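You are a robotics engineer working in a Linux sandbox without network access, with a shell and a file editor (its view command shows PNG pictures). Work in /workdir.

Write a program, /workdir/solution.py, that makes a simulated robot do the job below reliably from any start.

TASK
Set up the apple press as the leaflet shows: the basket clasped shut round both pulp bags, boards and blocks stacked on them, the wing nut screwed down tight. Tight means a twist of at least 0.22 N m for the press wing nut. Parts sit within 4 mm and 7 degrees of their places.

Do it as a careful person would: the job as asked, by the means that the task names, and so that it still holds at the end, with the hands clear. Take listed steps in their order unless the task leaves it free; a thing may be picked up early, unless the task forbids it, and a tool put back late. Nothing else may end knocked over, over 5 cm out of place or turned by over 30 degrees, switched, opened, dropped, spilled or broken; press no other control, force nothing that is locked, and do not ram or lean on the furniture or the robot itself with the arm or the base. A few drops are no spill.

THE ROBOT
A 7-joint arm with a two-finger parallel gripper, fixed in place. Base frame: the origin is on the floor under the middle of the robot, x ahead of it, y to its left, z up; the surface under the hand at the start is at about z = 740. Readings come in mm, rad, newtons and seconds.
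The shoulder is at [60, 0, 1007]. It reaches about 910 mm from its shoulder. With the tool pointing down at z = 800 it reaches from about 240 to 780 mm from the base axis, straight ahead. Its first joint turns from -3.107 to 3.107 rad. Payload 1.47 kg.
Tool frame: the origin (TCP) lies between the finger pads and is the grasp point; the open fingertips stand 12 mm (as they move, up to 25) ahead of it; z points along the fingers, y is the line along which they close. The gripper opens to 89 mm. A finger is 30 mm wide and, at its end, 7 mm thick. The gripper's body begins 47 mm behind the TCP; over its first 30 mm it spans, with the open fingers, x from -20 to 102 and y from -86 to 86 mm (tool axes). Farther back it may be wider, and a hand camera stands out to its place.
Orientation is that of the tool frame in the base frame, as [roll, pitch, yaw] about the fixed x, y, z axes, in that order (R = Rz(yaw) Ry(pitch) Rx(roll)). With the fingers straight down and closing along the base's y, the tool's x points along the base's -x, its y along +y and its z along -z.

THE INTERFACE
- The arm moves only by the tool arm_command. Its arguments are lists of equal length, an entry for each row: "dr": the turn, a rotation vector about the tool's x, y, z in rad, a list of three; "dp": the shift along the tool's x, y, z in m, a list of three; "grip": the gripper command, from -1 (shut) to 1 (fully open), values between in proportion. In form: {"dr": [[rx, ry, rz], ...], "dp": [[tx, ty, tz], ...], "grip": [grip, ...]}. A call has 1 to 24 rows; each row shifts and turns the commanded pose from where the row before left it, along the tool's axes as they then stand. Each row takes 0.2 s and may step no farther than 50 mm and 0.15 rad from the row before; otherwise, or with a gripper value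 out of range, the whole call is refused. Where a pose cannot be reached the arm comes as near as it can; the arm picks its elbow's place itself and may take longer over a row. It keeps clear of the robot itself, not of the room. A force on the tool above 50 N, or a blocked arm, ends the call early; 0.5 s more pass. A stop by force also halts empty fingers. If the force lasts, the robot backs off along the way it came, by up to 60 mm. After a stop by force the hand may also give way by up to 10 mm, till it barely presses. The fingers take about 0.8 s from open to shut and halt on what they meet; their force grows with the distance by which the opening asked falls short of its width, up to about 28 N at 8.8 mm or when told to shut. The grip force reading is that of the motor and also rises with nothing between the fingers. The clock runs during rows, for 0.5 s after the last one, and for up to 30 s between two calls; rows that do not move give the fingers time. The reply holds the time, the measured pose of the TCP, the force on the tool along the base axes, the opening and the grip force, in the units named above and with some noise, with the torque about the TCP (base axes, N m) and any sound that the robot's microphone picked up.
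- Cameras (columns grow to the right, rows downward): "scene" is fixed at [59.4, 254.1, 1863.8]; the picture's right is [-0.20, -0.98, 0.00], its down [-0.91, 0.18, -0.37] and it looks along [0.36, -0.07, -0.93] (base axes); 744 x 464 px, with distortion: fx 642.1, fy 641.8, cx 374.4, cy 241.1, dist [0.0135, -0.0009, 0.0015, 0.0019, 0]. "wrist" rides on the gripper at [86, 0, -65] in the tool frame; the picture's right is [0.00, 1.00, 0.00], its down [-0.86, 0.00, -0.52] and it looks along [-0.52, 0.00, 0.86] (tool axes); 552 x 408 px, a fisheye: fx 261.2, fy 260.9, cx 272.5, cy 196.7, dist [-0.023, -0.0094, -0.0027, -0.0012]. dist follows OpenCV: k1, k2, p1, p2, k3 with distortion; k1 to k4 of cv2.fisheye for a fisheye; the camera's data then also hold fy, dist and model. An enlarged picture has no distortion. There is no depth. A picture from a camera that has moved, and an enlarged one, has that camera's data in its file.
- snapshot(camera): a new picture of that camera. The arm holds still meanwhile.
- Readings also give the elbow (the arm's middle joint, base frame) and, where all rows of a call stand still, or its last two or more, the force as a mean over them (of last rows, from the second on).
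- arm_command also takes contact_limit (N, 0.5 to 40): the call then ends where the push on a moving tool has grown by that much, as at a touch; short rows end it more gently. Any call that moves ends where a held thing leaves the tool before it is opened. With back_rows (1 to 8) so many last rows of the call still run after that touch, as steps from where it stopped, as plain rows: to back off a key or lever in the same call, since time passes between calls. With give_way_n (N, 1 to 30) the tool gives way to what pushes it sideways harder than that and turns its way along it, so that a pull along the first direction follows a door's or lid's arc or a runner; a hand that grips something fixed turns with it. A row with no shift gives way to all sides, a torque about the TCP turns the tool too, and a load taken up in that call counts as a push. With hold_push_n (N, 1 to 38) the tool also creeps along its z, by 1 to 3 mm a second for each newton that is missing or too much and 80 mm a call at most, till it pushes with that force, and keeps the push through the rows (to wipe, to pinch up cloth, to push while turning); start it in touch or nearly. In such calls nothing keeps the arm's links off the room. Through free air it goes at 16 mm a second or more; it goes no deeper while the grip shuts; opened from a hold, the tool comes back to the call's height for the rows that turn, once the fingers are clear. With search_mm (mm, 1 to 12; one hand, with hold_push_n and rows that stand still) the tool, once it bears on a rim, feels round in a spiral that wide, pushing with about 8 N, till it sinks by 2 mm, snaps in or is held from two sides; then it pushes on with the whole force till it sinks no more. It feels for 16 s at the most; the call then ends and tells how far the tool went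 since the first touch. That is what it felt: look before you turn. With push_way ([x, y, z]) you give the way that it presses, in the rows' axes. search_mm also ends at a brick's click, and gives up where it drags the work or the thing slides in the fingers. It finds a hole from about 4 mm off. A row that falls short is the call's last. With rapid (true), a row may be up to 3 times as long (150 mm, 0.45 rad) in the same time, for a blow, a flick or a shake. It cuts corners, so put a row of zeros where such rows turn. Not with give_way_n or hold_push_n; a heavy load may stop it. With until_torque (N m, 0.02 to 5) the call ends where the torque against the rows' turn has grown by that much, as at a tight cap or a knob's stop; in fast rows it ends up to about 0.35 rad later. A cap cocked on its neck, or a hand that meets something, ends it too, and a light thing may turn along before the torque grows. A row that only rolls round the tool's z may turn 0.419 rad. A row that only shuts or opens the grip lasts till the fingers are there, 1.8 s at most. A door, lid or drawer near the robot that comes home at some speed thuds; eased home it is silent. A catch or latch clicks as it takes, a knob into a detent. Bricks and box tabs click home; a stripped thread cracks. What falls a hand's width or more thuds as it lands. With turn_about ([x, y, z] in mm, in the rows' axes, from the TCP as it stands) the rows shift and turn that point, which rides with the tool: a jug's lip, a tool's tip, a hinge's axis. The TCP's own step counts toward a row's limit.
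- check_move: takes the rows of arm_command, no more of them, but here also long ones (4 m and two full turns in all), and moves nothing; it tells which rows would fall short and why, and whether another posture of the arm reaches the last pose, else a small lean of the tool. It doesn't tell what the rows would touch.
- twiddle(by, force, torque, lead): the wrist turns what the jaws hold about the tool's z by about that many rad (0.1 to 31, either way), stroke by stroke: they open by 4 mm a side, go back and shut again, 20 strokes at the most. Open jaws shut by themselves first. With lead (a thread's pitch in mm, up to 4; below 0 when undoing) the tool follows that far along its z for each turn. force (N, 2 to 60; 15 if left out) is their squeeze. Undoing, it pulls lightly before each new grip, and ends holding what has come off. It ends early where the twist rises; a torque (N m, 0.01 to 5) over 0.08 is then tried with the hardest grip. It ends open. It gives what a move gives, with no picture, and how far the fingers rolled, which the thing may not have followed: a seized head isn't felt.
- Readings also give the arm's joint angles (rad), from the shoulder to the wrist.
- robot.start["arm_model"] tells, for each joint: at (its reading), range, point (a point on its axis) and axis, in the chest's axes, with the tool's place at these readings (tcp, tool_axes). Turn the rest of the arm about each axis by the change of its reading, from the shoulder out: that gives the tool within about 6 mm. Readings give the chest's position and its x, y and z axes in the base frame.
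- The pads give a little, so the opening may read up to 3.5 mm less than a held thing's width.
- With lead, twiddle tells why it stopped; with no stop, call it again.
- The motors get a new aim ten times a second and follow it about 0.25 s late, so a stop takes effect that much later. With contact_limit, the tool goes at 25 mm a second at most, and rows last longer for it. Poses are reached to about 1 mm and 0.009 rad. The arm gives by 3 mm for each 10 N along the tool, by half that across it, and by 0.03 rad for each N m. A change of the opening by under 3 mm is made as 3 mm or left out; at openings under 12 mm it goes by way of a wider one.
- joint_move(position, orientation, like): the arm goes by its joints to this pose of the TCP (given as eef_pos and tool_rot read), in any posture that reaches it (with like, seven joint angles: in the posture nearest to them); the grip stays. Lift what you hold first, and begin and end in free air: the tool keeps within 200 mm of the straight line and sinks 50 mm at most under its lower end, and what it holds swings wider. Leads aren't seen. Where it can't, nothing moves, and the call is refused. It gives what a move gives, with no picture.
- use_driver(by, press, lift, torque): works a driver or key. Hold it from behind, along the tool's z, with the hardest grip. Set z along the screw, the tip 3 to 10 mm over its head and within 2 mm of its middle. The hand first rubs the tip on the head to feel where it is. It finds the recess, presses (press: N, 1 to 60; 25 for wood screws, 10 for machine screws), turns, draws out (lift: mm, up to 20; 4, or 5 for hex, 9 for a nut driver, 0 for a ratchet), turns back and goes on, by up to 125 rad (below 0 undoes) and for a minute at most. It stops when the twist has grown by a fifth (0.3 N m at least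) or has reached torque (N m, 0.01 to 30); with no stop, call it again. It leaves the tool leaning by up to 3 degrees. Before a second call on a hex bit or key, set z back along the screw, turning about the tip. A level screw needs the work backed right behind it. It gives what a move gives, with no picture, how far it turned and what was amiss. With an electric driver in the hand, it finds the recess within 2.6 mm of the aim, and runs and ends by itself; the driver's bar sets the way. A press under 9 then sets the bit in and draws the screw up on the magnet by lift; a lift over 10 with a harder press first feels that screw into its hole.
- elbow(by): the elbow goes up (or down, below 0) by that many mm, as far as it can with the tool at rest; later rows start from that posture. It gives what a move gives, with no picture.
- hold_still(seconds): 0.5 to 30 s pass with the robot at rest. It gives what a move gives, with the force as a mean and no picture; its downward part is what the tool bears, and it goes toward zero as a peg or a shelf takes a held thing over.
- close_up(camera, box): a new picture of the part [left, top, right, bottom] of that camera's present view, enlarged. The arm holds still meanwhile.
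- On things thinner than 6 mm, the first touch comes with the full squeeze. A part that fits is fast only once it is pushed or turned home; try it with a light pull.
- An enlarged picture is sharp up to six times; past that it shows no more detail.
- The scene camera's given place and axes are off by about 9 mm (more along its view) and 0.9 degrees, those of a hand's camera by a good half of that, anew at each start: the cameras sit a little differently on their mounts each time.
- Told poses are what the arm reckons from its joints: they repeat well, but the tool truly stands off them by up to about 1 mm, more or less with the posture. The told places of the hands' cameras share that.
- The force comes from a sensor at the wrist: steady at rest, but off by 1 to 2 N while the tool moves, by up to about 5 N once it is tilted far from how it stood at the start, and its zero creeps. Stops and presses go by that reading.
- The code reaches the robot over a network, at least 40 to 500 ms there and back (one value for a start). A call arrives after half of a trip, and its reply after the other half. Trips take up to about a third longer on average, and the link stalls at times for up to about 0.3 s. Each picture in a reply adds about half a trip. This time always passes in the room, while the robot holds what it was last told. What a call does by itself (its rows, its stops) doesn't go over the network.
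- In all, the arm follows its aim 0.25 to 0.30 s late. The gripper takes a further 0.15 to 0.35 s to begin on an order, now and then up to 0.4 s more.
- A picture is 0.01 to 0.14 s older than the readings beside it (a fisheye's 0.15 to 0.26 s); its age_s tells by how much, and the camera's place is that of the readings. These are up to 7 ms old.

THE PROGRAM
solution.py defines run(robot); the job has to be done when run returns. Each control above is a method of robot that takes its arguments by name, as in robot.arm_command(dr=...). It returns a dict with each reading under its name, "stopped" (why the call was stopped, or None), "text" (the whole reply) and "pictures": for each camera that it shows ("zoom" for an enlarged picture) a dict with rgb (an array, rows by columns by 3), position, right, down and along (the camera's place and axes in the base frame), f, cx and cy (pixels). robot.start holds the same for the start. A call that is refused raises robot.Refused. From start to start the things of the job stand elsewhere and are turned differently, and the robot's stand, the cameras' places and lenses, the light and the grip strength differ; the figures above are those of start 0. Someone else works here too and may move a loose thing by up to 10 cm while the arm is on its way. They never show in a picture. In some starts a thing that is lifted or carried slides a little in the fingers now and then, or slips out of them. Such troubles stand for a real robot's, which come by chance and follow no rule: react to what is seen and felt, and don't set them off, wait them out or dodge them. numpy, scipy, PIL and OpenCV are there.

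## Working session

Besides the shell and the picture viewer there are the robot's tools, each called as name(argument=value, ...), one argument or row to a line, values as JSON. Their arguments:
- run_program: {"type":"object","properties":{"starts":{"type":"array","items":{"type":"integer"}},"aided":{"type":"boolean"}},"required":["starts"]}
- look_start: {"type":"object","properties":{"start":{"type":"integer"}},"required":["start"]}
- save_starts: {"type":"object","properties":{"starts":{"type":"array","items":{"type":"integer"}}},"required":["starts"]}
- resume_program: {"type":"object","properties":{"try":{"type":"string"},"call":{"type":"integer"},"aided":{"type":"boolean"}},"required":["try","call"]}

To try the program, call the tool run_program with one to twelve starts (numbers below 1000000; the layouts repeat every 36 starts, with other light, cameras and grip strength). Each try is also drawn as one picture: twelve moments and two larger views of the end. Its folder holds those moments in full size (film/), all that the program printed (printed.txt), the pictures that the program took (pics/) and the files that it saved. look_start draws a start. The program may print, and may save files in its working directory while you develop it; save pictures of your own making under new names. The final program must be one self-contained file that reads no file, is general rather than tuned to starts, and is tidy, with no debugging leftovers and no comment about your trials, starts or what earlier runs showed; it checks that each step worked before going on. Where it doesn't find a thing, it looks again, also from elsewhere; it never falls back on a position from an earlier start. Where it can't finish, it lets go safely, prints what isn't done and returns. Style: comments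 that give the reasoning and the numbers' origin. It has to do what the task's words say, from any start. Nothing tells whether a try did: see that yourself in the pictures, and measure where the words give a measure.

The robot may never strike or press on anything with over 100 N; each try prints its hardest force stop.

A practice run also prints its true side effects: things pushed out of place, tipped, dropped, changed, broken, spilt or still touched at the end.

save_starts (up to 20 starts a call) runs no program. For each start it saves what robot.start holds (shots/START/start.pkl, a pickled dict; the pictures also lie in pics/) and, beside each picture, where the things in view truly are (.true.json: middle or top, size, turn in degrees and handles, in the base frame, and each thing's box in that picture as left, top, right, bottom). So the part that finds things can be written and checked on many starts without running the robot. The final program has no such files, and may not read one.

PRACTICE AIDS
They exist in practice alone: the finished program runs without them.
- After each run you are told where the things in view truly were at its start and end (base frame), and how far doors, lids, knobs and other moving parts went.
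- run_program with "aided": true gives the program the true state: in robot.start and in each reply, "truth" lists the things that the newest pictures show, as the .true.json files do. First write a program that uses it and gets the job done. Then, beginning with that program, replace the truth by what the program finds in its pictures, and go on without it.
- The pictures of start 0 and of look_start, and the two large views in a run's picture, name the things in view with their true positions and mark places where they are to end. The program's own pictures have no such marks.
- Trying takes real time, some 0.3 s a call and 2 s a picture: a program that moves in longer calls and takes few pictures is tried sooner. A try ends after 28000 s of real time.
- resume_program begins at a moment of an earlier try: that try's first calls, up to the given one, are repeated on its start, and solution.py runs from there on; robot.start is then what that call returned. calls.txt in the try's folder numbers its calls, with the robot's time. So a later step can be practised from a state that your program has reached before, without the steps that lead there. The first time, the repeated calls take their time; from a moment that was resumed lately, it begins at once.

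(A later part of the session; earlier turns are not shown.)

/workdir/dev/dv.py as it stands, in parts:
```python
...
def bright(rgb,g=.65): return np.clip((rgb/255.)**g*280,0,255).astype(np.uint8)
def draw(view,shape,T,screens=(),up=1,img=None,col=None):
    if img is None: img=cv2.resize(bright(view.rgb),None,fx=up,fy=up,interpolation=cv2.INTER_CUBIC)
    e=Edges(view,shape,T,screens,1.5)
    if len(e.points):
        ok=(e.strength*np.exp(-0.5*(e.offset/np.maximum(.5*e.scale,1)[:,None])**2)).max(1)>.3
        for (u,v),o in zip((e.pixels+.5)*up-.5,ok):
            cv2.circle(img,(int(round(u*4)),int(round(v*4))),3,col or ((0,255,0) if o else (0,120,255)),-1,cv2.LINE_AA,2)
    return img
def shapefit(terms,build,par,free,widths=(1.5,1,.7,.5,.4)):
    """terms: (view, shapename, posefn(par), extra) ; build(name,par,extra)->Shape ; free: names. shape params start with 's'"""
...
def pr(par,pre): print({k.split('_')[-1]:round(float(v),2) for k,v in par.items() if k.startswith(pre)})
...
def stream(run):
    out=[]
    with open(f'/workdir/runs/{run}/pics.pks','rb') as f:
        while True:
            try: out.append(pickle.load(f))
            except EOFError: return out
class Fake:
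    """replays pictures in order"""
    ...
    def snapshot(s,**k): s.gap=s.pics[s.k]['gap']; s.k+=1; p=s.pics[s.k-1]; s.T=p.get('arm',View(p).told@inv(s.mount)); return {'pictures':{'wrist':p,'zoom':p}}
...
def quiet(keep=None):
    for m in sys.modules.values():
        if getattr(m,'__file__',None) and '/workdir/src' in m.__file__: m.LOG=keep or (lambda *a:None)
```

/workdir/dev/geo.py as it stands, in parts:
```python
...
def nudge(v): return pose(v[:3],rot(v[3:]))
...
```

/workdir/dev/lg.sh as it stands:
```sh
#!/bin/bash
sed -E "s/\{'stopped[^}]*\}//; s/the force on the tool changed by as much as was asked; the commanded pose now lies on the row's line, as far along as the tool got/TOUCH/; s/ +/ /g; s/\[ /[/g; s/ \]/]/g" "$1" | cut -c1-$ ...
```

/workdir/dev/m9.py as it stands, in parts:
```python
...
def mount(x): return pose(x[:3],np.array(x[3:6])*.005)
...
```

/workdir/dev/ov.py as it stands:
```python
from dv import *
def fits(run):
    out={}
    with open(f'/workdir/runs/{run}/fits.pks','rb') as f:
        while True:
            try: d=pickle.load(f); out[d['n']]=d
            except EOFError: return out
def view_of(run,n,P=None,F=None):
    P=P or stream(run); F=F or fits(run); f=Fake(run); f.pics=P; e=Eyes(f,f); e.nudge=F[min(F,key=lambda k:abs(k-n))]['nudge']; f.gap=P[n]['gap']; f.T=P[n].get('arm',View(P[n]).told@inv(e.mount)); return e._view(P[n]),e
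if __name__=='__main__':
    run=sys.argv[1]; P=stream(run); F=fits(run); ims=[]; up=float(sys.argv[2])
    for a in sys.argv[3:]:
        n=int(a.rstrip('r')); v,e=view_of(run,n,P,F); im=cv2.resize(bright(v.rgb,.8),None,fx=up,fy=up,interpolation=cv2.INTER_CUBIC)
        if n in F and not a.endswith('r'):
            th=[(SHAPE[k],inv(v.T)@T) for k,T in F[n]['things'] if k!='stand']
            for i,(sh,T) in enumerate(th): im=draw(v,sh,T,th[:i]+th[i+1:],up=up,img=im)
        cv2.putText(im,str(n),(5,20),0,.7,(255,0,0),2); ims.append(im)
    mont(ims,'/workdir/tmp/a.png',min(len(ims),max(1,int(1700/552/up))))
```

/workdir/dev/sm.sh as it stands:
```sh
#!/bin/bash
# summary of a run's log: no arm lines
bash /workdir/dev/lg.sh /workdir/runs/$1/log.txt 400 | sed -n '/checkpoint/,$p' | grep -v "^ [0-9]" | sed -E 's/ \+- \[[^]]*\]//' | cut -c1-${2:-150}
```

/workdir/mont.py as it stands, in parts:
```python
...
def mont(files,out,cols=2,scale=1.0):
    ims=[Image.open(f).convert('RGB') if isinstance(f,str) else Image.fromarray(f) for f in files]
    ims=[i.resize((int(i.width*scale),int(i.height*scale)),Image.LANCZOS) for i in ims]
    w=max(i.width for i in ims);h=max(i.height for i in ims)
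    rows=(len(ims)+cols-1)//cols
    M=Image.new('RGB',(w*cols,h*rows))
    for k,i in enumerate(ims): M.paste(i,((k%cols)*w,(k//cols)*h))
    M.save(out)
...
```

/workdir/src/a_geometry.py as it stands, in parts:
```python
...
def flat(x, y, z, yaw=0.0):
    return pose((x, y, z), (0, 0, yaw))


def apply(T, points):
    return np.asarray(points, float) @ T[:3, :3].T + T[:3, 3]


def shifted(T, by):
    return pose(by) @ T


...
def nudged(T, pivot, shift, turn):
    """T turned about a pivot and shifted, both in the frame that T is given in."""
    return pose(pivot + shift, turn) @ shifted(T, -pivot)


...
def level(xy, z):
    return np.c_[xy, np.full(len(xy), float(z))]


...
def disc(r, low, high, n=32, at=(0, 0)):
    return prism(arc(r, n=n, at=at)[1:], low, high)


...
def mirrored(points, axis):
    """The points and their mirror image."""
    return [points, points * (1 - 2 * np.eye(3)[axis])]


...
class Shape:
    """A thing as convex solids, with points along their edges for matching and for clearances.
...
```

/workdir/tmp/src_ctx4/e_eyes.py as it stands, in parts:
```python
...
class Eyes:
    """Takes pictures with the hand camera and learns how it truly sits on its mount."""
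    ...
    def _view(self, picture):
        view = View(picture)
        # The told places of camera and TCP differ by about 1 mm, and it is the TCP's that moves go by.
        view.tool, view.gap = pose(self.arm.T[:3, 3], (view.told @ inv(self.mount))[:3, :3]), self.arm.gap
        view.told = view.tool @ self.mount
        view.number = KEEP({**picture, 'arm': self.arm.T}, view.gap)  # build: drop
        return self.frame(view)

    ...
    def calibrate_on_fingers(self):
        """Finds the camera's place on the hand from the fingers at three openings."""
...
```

```bash
cd /workdir; grep -E "^(fingers|pan)" runs/020_start0/log.txt runs/020_start8/log.txt; bash dev/sm.sh 020_start0 140 | head -42; echo; bash dev/sm.sh 020_start8 140 | grep -v "^checkp" | head -60
```

```text
runs/020_start0/log.txt:fingers [ 2.2 -0.9 -8.6] [-0.8 -0.7 -2. ] 0.65
runs/020_start0/log.txt:pan [ 2.4  1.6 -9.8] [ 3.7 -1.1 -2. ] [508.2 160.3 737.1] 90.0 0.63
runs/020_start8/log.txt:fingers [-5.6  3.8 -3.4] [-0.5 -0.8 -0.8] 0.58
runs/020_start8/log.txt:pan [-5.7  4.3 -3.7] [ 0.5 -0.9 -0.9] [561.1  99.2 739.8] 87.6 0.59
checkpoint 34
== basket cost 0.1 drop 0 [92.6 15.] [-90. 15.] [6.5 58. 98.1]
 press [506.4 156. 737.3] [-1.8 -4.3 0.1 -0.] 0.42 n77
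sight basket [586.5 365.9 784.1] [-2.7 -1.8 -0.] 0.85 0.41
 #17 err basket [-1.6 -1.1 -2.9] y-0.2 lean 0.0/0
sight basket [587.1 365.6 784.1] [0.6 -0.3 0.] 0.80 0.67
 #18 err basket [-0.9 -1.4 -2.9] y-0.2 lean 0.0/0
 press [508. 160.1 735.4] [-0.2 -0.1 -1.7 -0.1] 0.59 n670
 held [-0.6 0.3 6.1 -0.2 -1.4 1.3] 0.48 n212
 press [508.7 160.6 736.3] [0.5 0.3 -0.8 -0.1] 0.44 n387
 #20 err basket [1.3 0.5 3.1] y-1.7 lean 1.5/0 pan [0.7 -1.4 -3.7] y-0.0 lean 0.0/0
 held [-1. -0.2 8.7 -0.6 -1.8 2.] 0.59 n360
 press [508.7 160.6 737.4] [-0. -0. 0.3 0.] 0.53 n618
 #21 err basket [1.8 1.2 0.7] y-0.5 lean 0.4/1 pan [0.7 -1.4 -2.6] y0.1 lean 0.0/0
 lowered [-0. 0.6 5.1] drop 0.0 True
 held [-0.9 -0.1 8.1 -0.8 -2. 1.9] 0.57 n375
 press [508.6 160.6 737.7] [-0.1 0. 0.5 0.] 0.54 n618
 #22 err basket [2.2 0.6 1.2] y-0.4 lean 0.2/2 pan [0.6 -1.4 -2.3] y0.1 lean 0.0/0
 lowered [-0.1 -0.5 8.1] drop 0.0 True
 held [-1. -0.2 8.3 -0.8 -1.9 1.8] 0.57 n360
 press [508.7 160.5 737.5] [0.1 -0.1 0.4 0.] 0.52 n603
 #23 err basket [1.4 0.6 1.3] y-1.0 lean 0.2/2 pan [0.7 -1.5 -2.5] y0.1 lean 0.0/0
 held [-1. -0.3 8.8 -0.6 -1.6 1.9] 0.60 n368
 press [508.7 160.6 737.3] [-0. 0.1 0.1 0.] 0.53 n610
 #24 err basket [1.7 1.3 -0.3] y-1.0 lean 0.4/2 pan [0.7 -1.4 -2.7] y0.1 lean 0.0/0
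 lowered [-1. -0.3 6.3] drop 0.0 True
 held [-1. -0.3 10.3 -0.4 -0.7 2.1] 0.64 n379
 press [508.6 160.8 737.8] [-0.1 0.1 0.7 0.] 0.53 n631
 #25 err basket [1.5 0.7 -0.8] y-0.0 lean 1.6/2 pan [0.6 -1.2 -2.2] y0.1 lean 0.0/0
 held [-1. -0.2 8. -0.9 -2.2 1.8] 0.58 n377
 press [508.6 160.8 738.1] [0. 0. 1. 0.] 0.55 n659
 #26 err basket [2.2 1.4 1.7] y-0.3 lean 1.1/1 pan [0.6 -1.2 -1.9] y0.1 lean 0.0/0
 lowered [-0.5 -0.9 7.1] drop 0.0 True
 held [-1. -0.2 8.3 -0.7 -1.9 1.8] 0.57 n354
 press [508.6 160.3 737.4] [-0.1 -0.5 0.3 0.] 0.51 n607
 #27 err basket [2.2 0.4 1.3] y-0.9 lean 0.5/2 pan [0.6 -1.7 -2.6] y0.1 lean 0.0/0
 held [-0.9 -0.1 7.7 -0.7 -2.2 1.7] 0.58 n365
 press [508.6 160.7 737.4] [0.1 0.4 0.3 0.] 0.53 n612
 #28 err basket [1.9 0.9 1.6] y-1.0 lean 0.1/2 pan [0.6 -1.3 -2.6] y0.0 lean 0.0/0
 lowered [-0.2 -0.4 8.7] drop 0.0 True
 held [-0.8 0.2 5.5 -1.2 -3.1 1.4] 0.51 n371
 press [508.6 160.5 737.7] [-0. -0.1 0.6 0.] 0.52 n643

== basket cost 0.4 drop 0 [-20. -15.] [-92.4 -15.] [-6.5 58. 98.1]
 press [561.4 99.7 739.4] [0.3 0.5 -0.4 0.] 0.51 n229
sight basket [320.5 104.5 786.8] [-0.4 -1.4 -0.] 0.64 0.44
 #17 err basket [2.6 0.5 -0.2] y0.1 lean 0.0/0
sight basket [317.9 104.6 786.8] [-2.6 0.1 -0.] 0.65 0.60
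 #18 err basket [-0. 0.7 -0.2] y0.0 lean 0.0/0
 press [561.2 100. 740.5] [0.1 0.8 0.7 0.1] 0.52 n317
 held [-0.1 -1. 0.3 -0.5 0.7 -1.6] 0.52 n260
 press [561.9 100. 740.2] [0.8 0.8 0.4 0.1] 0.50 n305
 #20 err basket [1.4 0.4 -0.4] y-0.8 lean 0.9/1 pan [1.9 0. 0.2] y-2.3 lean 0.0/0
 held [-0.1 -0.8 0.4 -0.5 0.6 -1.2] 0.55 n393
 press [561. 100.1 740.7] [-0.9 0.1 0.9 0.] 0.58 n473
 #21 err basket [1.2 0.1 -0.4] y-0.2 lean 0.3/1 pan [1. 0.1 0.7] y-2.4 lean 0.0/0
 lowered [0.4 0.6 5.6] drop 0.0 True
 held [0. -0.9 0.5 -0.9 0.5 -1.] 0.54 n397
 press [561. 99.9 740.8] [-0. -0.2 1. 0.] 0.57 n462
 #22 err basket [1.3 0.6 -1.] y-0.5 lean 0.7/1 pan [1. -0.1 0.8] y-2.4 lean 0.0/0
 lowered [-0.4 -0.1 2.1] drop 0.0 True
 press [561.1 99.4 740.6] [0.1 -0.5 0.8 -0.1] 0.57 n1600
 seated [-0.2 -0.1 -0.8 -0.2 -0.1 1.4] 0.60 n1419
 #24 err basket [1.6 -0.4 -0.2] y-0.1 lean 0.3/0 pan [1.1 -0.6 0.6] y-2.5 lean 0.0/0
== basket cost 0.1 drop 0 [84.9 15.] [87.5 15.] [6.5 58. 98.1]
 press [558.9 96.2 740.1] [-2.1 -3.2 0.3 -0.] 0.45 n53
sight basket [629.3 345.5 786.8] [-2.5 -1.7 -0.] 0.90 0.48
 #25 err basket [0.2 0.5 -0.2] y-0.0 lean 0.0/0
sight basket [629.3 344. 786.8] [0.1 -1.5 -0.] 0.81 0.65
 #26 err basket [0.3 -1. -0.2] y-0.1 lean 0.0/0
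 press [560.6 98.3 739.5] [-0.5 -1.1 -0.3 -0.] 0.54 n503
 held [-0.2 -0.3 0.4 -0.7 0.1 1.9] 0.64 n230
 press [560.5 98.4 739.4] [-0.6 -1. -0.4 0.1] 0.56 n1010
 #28 err basket [-0.3 -1.4 -0.9] y0.4 lean 1.1/1 pan [0.5 -1.6 -0.6] y-2.3 lean 0.0/0
 held [-0.2 -0.2 0.1 -0.5 0. 1.9] 0.66 n371
 press [560.5 98.6 739.6] [0. 0.2 -0.2 0.3] 0.61 n1218
 #29 err basket [-0.7 -0.9 -0.3] y-0.3 lean 0.3/0 pan [0.5 -1.4 -0.4] y-2.1 lean 0.0/0
 lowered [0.6 0.3 2.7] drop 0.0 True
 press [560.7 99.5 739.7] [0.2 0.9 -0.1 -0.] 0.58 n1222
 seated [-0.3 0.2 0.2 0.3 -0.4 1.7] 0.57 n1087
 #31 err basket [-0.3 -0.7 -0.1] y0.3 lean 0.5/0 pan [0.7 -0.5 -0.3] y-2.4 lean 0.0/0
== clasp cost 0.0 drop 0 [97. 8.] [-92.4 8.] [-3.5 0. 64.8]
 press [560.7 99.5 739.8] [0. 0. 0. 0.] 0.00 n0
sight holder [572.7 -335. 751.8] [-3.7 1.3 -0.] 0.88 0.55
 #32 err holder [-0.3 -0. -0.2] y-0.2 lean 0.0/0
sight holder [573.3 -336.8 751.8] [0.6 -1.8 -0.] 0.91 0.59
 #33 err holder [0.3 -1.8 -0.2] y0.0 lean 0.0/0
 press [560.3 100.6 741.] [-0.4 1.1 1.2 -0.] 0.63 n260
 held [-1.9 0. -0.3 -0.1 -0.9 -0.] 0.51 n479
 press [561.1 100. 739.6] [0.4 0.5 -0.1 0.] 0.67 n1352
 #35 err clasp [1.1 0.8 -0.1] y0.3 lean 1.2/2 pan [1.1 0. -0.4] y-2.4 lean 0.0/0
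 held [-2.3 0.3 -0. 0.2 -0.8 0.2] 0.49 n690
 press [560.9 100.1 739.9] [-0.3 0. 0.1 -0.] 0.65 n1381
 #36 err clasp [0.5 0.9 -0.3] y0.4 lean 0.3/3 pan [0.9 0.1 -0.1] y-2.4 lean 0.0/0
 lowered [0. 0.2 -0.3] drop 0.0 True
 press [561.1 99.1 740.5] [0.2 -1. 0.7 0.1] 0.69 n999
 seated [-1.3 0.4 -0.3 1.3 -1. -1.2] 0.50 n705
 #38 err clasp [0.7 0.4 0.2] y-0.5 lean 1.6/0 pan [1.1 -0.9 0.5] y-2.3 lean 0.0/0
== clasp cost 0.0 drop 0 [97. 8.] [87.7 8.] [-3.5 0. 64.8]
 press [561.1 99.1 739.8] [0. 0. 0. 0.] 0.00 n0
sight holder [572.4 -335.3 751.8] [-1. 1.5 -0.] 0.93 0.65
 #39 err holder [-0.6 -0.3 -0.2] y0.0 lean 0.0/0
sight holder [573.1 -336.7 751.8] [0.8 -1.4 -0.] 0.94 0.83
```

```bash
cd /workdir; grep -hE "^(fingers|pan)" runs/019_start0/log.txt runs/019_start2/log.txt; bash dev/sm.sh 020_start8 140 | grep -v "^checkp" | awk '/== fetch|== bag/{p=1} p' | grep -v "^ press\|^sight" | cut -c1-130 | head -64; cd dev; export OMP_NUM_THREADS=1 OPENBLAS_NUM_THREADS=1; cat > ov2.py <<'E'
from ov import *
run=sys.argv[1]; P=stream(run); F=fits(run); ims=[]; up=float(sys.argv[2]); pan=[T for k,T in F[min(F)]['things'] if k=='pan'][0]
for a in sys.argv[3:]:
    n=int(a.rstrip('r')); v,e=view_of(run,n,P,F); im=cv2.resize(bright(v.rgb,.7),None,fx=up,fy=up,interpolation=cv2.INTER_CUBIC)
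    if not a.endswith('r'): im=draw(v,SHAPE['pan'],inv(v.T)@pan,(),up=up,img=im)
    ims.append(im)
mont(ims,'/workdir/tmp/a.png',min(len(ims),max(1,int(1700/552/up))))
E
python ov2.py 020_start8 1.5 13 14r
```

```text
fingers [ 2.2 -1.  -8.5] [-1.  -0.7 -2. ] 0.65
pan [ 2.8  0.9 -9.3] [ 2.3 -1.7 -1.9] [506.1 160.6 737.9] 91.3 0.45
fingers [ 2.6  0.  -8. ] [-1.2  2.3 -0.2] 0.54
pan [ 3.1  1.  -8.6] [0.5 1.6 0.2] [559.3  -0.7 739. ] 89.9 0.56
== fetch bag [523.5 390.4] cost 2.1 [0. 0. 15.] [-6.5 52.]
 #46 err bag [2.2 -0.5 -0.2] y0.7 lean 0.0/0
 #47 err bag [37.4 87.1 -0.2] y0.2 lean 0.0/0
LOST bag
 found bag [529.3 504.2 785.] -21 lean 0 [92.8 49.1] 1.27
 passed bag [234.6 597.3 785.] -180 lean 0 [48. 31.3] 0.7
== bag cost 2.5 drop 23 [-21. 8.] [87.5 8.] [-28.3 29.4 97.4]
 #51 err bag [2.8 -1.1 -0.2] y-0.0 lean 0.0/0
 #52 err bag [0. -0.8 -0.2] y-0.1 lean 0.0/0
 held [1.1 0.1 -0.5 -0.6 -0.1 -0.8] 0.64 n269
 #54 err bag [0.6 0.4 -0.7] y-1.5 lean 0.6/1 pan [0.8 -0.4 -1.5] y-2.5 lean 0.0/0
 held [0.2 0.5 -0.1 -0.7 1. -0.4] 0.63 n270
 #55 err bag [0.8 -0. -0.1] y-0.1 lean 1.1/0 pan [0.8 -0.4 -0.4] y-2.4 lean 0.0/0
 lowered [1.3 -0.6 -0.7] drop 22.7 False
 seated [2. -4.5 -0.3 -0. -0.8 3.1] 0.58 n496
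 #57 err bag [2.1 -0.9 -0.3] y-0.4 lean 0.8/0 pan [0.8 -0.7 0.] y-2.4 lean 0.0/0
== bag cost 2.8 drop 27 [11. 22.] [-92.4 22.] [-29.8 29.7 95.9]
 #58 err bag [2.1 -0.6 -0.2] y0.2 lean 0.0/0
 #59 err bag [1. -1.3 -0.2] y0.3 lean 0.0/0
 held [0.9 0.7 -0.4 -0. 0.4 -0.5] 0.52 n335
 #61 err bag [-0.8 -1.5 -0.] y-1.0 lean 0.6/1 pan [1.2 -2.4 0.3] y-2.3 lean 0.0/0
 held [1.7 0.4 -0.7 0. -1.1 -0.9] 0.52 n341
 #62 err bag [-0.5 -0.5 -0.3] y-1.6 lean 1.4/0 pan [0.8 -1.3 -0.7] y-2.2 lean 0.0/0
 lowered [-0.2 -0. 0.] drop 27.3 False
 seated [-1.6 1. 1.1 -0.4 0.3 0.5] 0.64 n549
 #64 err bag [-0.7 -1.2 1.4] y0.1 lean 0.5/0 pan [1.1 -1. 0.3] y-2.4 lean 0.0/0
== board cost 0.9 drop 2 [24.9 -8.] [-91. -8.] [-28.3 30. 29.3]
 #65 err board [2. 1.5 -0.2] y0.3 lean 0.0/0
 #66 err board [1.1 -0.4 -0.2] y-0.1 lean 0.0/0
 held [-2.7 0.5 0.7 0.2 0.7 -0.4] 0.64 n235
 #68 err board [0.6 1.2 -1.8] y-0.4 lean 0.5/0 pan [0.5 0.6 -1.5] y-2.1 lean 0.0/0
 held [-0.7 -0.6 -0.6 -0.1 1. 1.3] 0.64 n307
 #69 err board [-0.1 -1.6 -1.1] y1.9 lean 0.6/1 pan [-0.1 0.2 -1.2] y-2.2 lean 0.0/0
 held [-0.1 -1.1 -0.8 -0.1 1. 2.2] 0.60 n313
 #70 err board [0.1 -1.7 -1.] y3.1 lean 0.2/1 pan [0.1 -0. -1.4] y-2.2 lean 0.0/0
 lowered [0.6 -0.3 1.] drop 2.5 True
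 held [0.2 -1. -0.8 -0.3 -1. 1.7] 0.61 n317
 #71 err board [0.6 -2.4 -0.3] y2.5 lean 2.1/3 pan [0.1 0.3 -1.] y-2.2 lean 0.0/0
 lowered [0.8 -0.7 1.5] drop 2.5 True
 held [-2.6 0.6 1.1 -0.2 -2.8 -0.9] 0.63 n314
 #72 err board [0.3 0.5 -1.6] y0.5 lean 2.0/3 pan [-0.1 -0.2 -1.5] y-2.1 lean 0.0/0
 held [-0.2 -0.6 -0.7 -0.3 -2.3 0.5] 0.62 n307
 #73 err board [0.2 -2.5 -0.1] y1.4 lean 0.5/1 pan [-0.1 0.1 -1.4] y-2.2 lean 0.0/0
 held [0. -0.9 -0.6 -0.3 -2.3 1.1] 0.60 n313
 #74 err board [1. -2.5 0.2] y1.8 lean 0.3/2 pan [0.1 0.1 -1.3] y-2.2 lean 0.0/0
 lowered [0.4 0.3 1.4] drop 2.5 True
 held [0.2 -1. -0.5 -0.3 -4. 1.2] 0.59 n326
 #75 err board [0.6 -3. 0.3] y2.3 lean 1.9/3 pan [0. -0.1 -1.1] y-2.2 lean 0.0/0
 lowered [0.2 -0.5 2.3] drop 2.5 True
 held [-2.7 0.6 1.7 -0.6 -7. -1.2] 0.62 n307
 #76 err board [0.6 -0.3 -0.5] y-0.1 lean 3.1/4 pan [0.4 -0. -1.3] y-2.2 lean 0.0/0
 held [-0.8 -0.4 0.3 -0.4 -6.5 -0.] 0.60 n312
 #77 err board [0.9 -1.8 -0.1] y1.1 lean 0.4/1 pan [-0.1 0. -1.3] y-2.3 lean 0.0/0
 held [-0.4 -0.7 0.1 -0.3 -6.5 0.4] 0.61 n308
 #78 err board [0.5 -2.6 0.1] y1.5 lean 0.1/2 pan [0.2 0.1 -1.1] y-2.2 lean 0.0/0
 lowered [0.5 0.1 1.] drop 2.5 True
 held [0. -0.8 -0.2 -0.4 -7.1 0.5] 0.59 n327
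 #79 err board [1. -2.6 0.7] y2.1 lean 0.6/2 pan [0.3 -0.1 -1.5] y-2.2 lean 0.0/0
 held [-2.8 0.6 1.9 -0.5 -7.7 -1.2] 0.62 n307
 #80 err board [0.5 0. -1.4] y0.4 lean 0.7/2 pan [0.2 0.1 -1.5] y-2.1 lean 0.0/0
 held [0.3 -1.3 -0.1 -0.4 -7.1 1.4] 0.56 n318
 #81 err board [0.7 -2.8 1.1] y2.9 lean 0.5/1 pan [0.3 -0.2 -1.3] y-2.1 lean 0.0/0
 held [0.9 -1.3 -1. -0.4 -6.8 0.9] 0.56 n318
 #82 err board [0.8 -4.2 1.5] y1.8 lean 0.5/2 pan [0.2 -0.2 -1.3] y-2.1 lean 0.0/0
```

View /workdir/tmp/a.png

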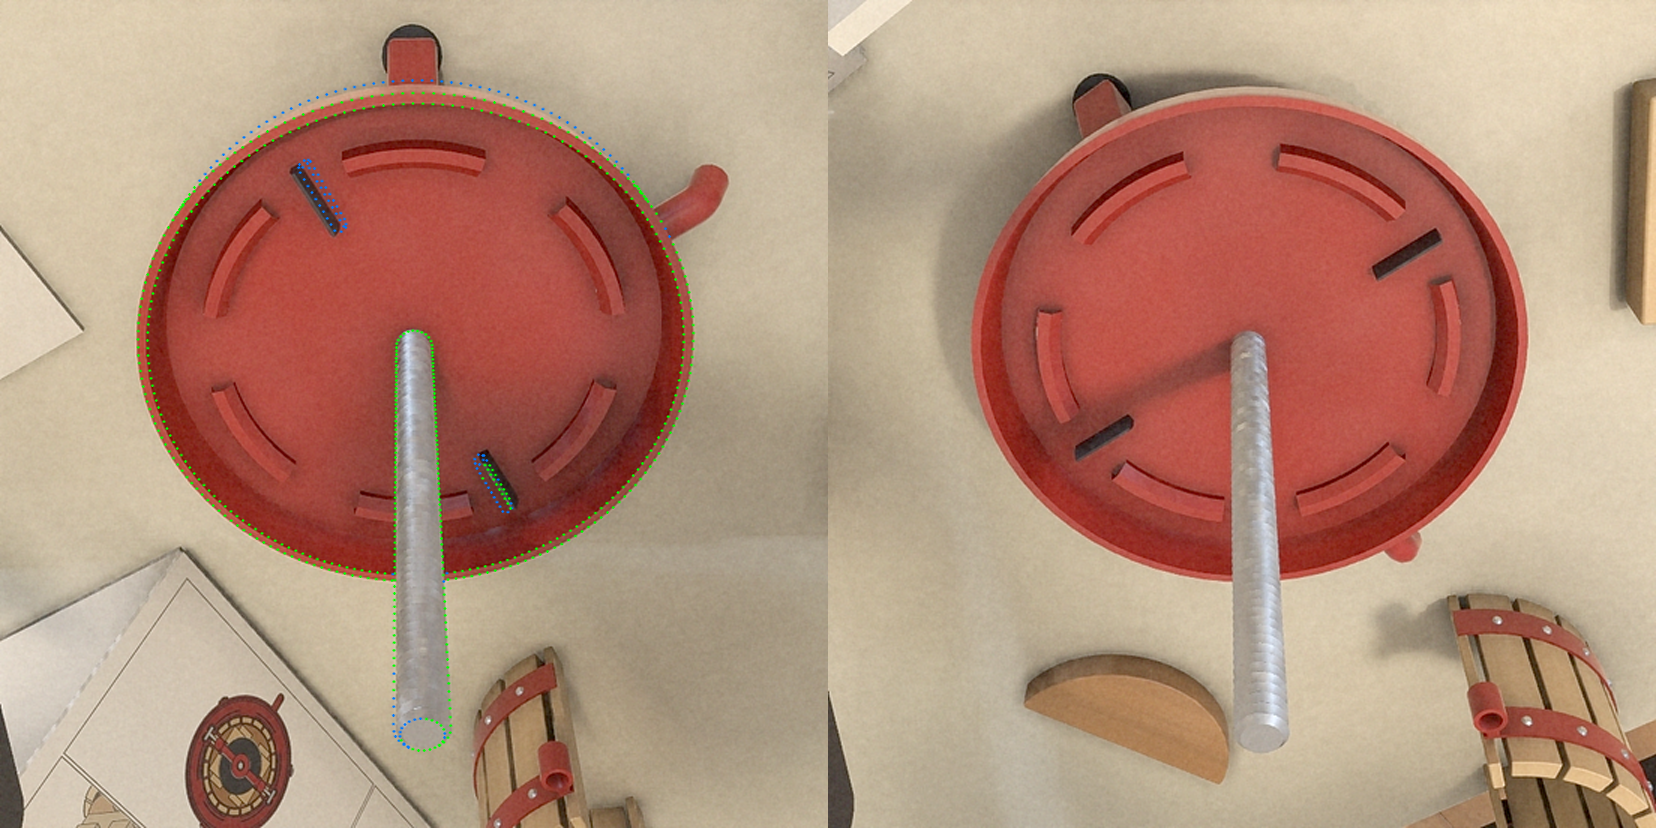

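```bash
cd /workdir/dev; export OMP_NUM_THREADS=1 OPENBLAS_NUM_THREADS=1; python - <<'E'
from ov import *
run='020_start8'; P=stream(run); F=fits(run); ims=[]; up=1.5
for n,raw in ((71,0),(72,0),(72,1),(66,0)):
    v,e=view_of(run,n,P,F); im=cv2.resize(bright(v.rgb,.8),None,fx=up,fy=up,interpolation=cv2.INTER_CUBIC)
    k,T=F[n]['things'][-1]
    if not raw: im=draw(v,SHAPE[k],inv(v.T)@T,(),up=up,img=im)
    ims.append(im[100:750])
mont(ims,'/workdir/tmp/a.png',2)
E
```

```text
(no output)
```

View /workdir/tmp/a.png

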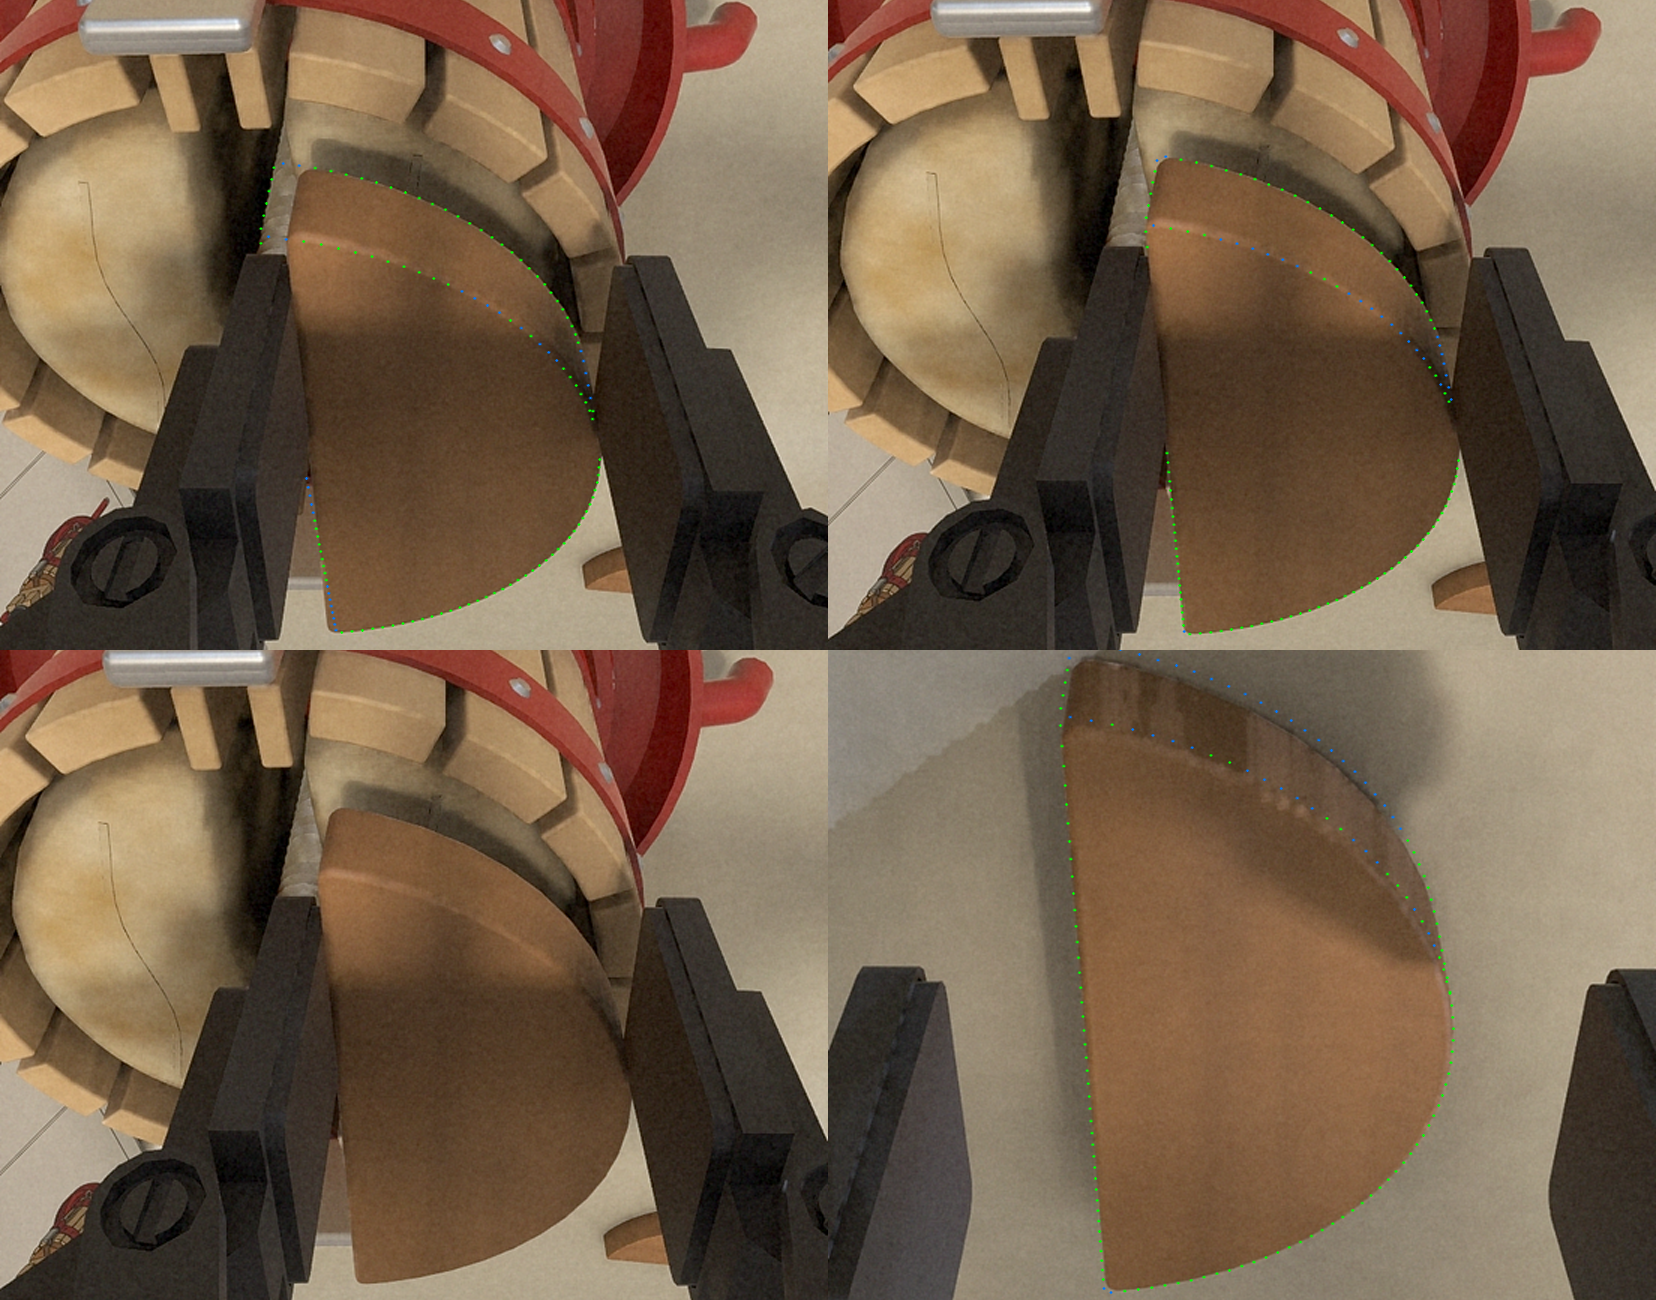

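```bash
cd /workdir/dev; export OMP_NUM_THREADS=1 OPENBLAS_NUM_THREADS=1; cat > m23.py <<'E'
from ov import *
quiet()
def build(name,p,extra):
    g=lambda k:p['span_'+k]
    spindle=np.r_[disc(g('rs'),FLOOR,g('zc'),24),level(arc(g('rt'),n=24)[1:],g('top'))]
    keys=[(k,DARK) for k in mirrored(box(g('k0'),g('k1'),-g('kw'),g('kw'),g('floor'),g('kz')),0)]
    bowl=np.r_[level(arc(g('rb'),n=96)[1:],g('zb')),level(arc(g('ro'),n=96)[1:],g('zr'))]
    ribs=[]
    for m in range(30,360,60):
        a=g('ra'); ribs.append(level(np.r_[arc(g('r1'),m-a,m+a,8),arc(g('r0'),m+a,m-a,8),arc(g('r1'),m-a,m+a,8)[:1]],g('rz')))
    return Shape([(spindle,PLAIN),*keys],[level(arc(g('ri'),n=96),g('zr')),*ribs],[(bowl,RED)])
par={'span_'+k:v for k,v in dict(rs=6.1,zc=213.5,rt=4.8,top=215,k0=50.3,k1=74.3,kw=1.6,floor=42,kz=48,rb=89,zb=41.5,ro=91,zr=57,ra=18,r1=71.4,r0=67.5,rz=47.7,ri=87.9).items()}
terms=[]; free=[k for k in par if k[5:] not in('top','floor')]; runs={}
for run,true in (('020_start8',(560,100)),('020_start0',(508,162)),('019_start0',(508,162)),('019_start2',(560,0)),('018_start2',(560,0))):
    f=Fake(run); e=Eyes(f,f); e.calibrate_on_fingers(); P=f.pics; base=e.nudge.copy(); V=[]
    for n in range(13,17):
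        f.k=n; V.append(e._view(f.snapshot()['pictures']['zoom']))
    F=fits(run); T0=flat(*true,740,np.pi/2)
    piv=apply(inv(e.mount@base),20*UP)
    def turned(x,base=base,piv=piv): return base@nudged(np.eye(4),piv,x[:3],x[3:6])
    sh=build('pan',par,0)
    fit=Fit([(v,sh,lambda x,v=v:inv(v.told@turned(x))@shifted(T0,x[6:9])@flat(0,0,0,x[9]),()) for v in V],[.3,.3,.3,.01,.01,.01,1.5,1.5,.1,.002],10)
    print(run,fit.x*(1,1,1,200,200,200,1,1,1,57),round(fit.support,2))
    for i in range(10): par[f'{run}{i}']=fit.x[i]*(1,1,1,200,200,200,1,1,1,57)[i]
    free+=[f'{run}{i}' for i in (3,4,5,6,7,9)]
    for v in V:
        def pf(p,v=v,run=run,turned=turned,T0=T0):
            x=np.array([p[f'{run}{i}'] for i in range(10)])/(1,1,1,200,200,200,1,1,1,57); return inv(v.told@turned(x))@shifted(T0,x[6:9])@flat(0,0,0,x[9])
        terms.append((v,'pan',pf,0))
    runs[run]=V
par=shapefit(terms,build,par,free,(1.2,1,.7,.5,.4,.4)); pr(par,'span')
for run in runs: print(run,np.array([par[f'{run}{i}'] for i in range(10)]))
sh=build('pan',par,0); mont([draw(v,sh,pf(par),up=1.5)[60:800] for v,_,pf,_ in (terms[0],terms[5])],'/workdir/tmp/a.png',2)
E
time python m23.py
```

```text
020_start8 [ 0.1 -0.1 -0.3  0.8 -0.1 -0.1  1.1 -0.8 -0.   0. ] 0.63
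020_start0 [ 0.1  0.  -2.5  3.6 -0.5  0.2  0.2 -1.7 -0.2  0. ] 0.63
019_start0 [-0.3 -0.3 -2.8  3.9 -1.   1.  -0.1 -2.4 -0.2 -0.1] 0.63
019_start2 [-0.2 -0.5 -1.1  1.  -0.6  0.4 -0.7 -0.7 -0.1 -0.1] 0.58
018_start2 [-0.2 -0.6 -1.1  1.8 -0.6  0.4 -0.7 -0.7 -0.1 -0.1] 0.59
median miss 0.143
{'rs': 6.1, 'zc': 212.66, 'rt': 4.54, 'top': 215.0, 'k0': 49.94, 'k1': 74.1, 'kw': 1.78, 'floor': 42.0, 'kz': 42.61, 'rb': 88.59, 'zb': 37.8, 'ro': 91.1, 'zr': 56.4, 'ra': 18.08, 'r1': 71.5, 'r0': 67.02, 'rz': 46.64, 'ri': 88.0}
020_start8 [ 0.1 -0.1 -0.3  1.1 -0.1 -0.2  1.1 -0.8 -0.   0.2]
020_start0 [ 0.1  0.  -2.5  3.9 -0.5  0.4  0.3 -1.7 -0.2  0.2]
019_start0 [-0.3 -0.3 -2.8  4.2 -1.   1.3 -0.  -2.4 -0.2 -0.1]
019_start2 [-0.2 -0.5 -1.1  1.3 -0.6  0.7 -0.7 -0.7 -0.1 -0.1]
018_start2 [-0.2 -0.6 -1.1  2.1 -0.7  0.7 -0.7 -0.7 -0.1 -0.1]
real	0m41.044s
user	0m38.450s
sys	0m1.192s
```

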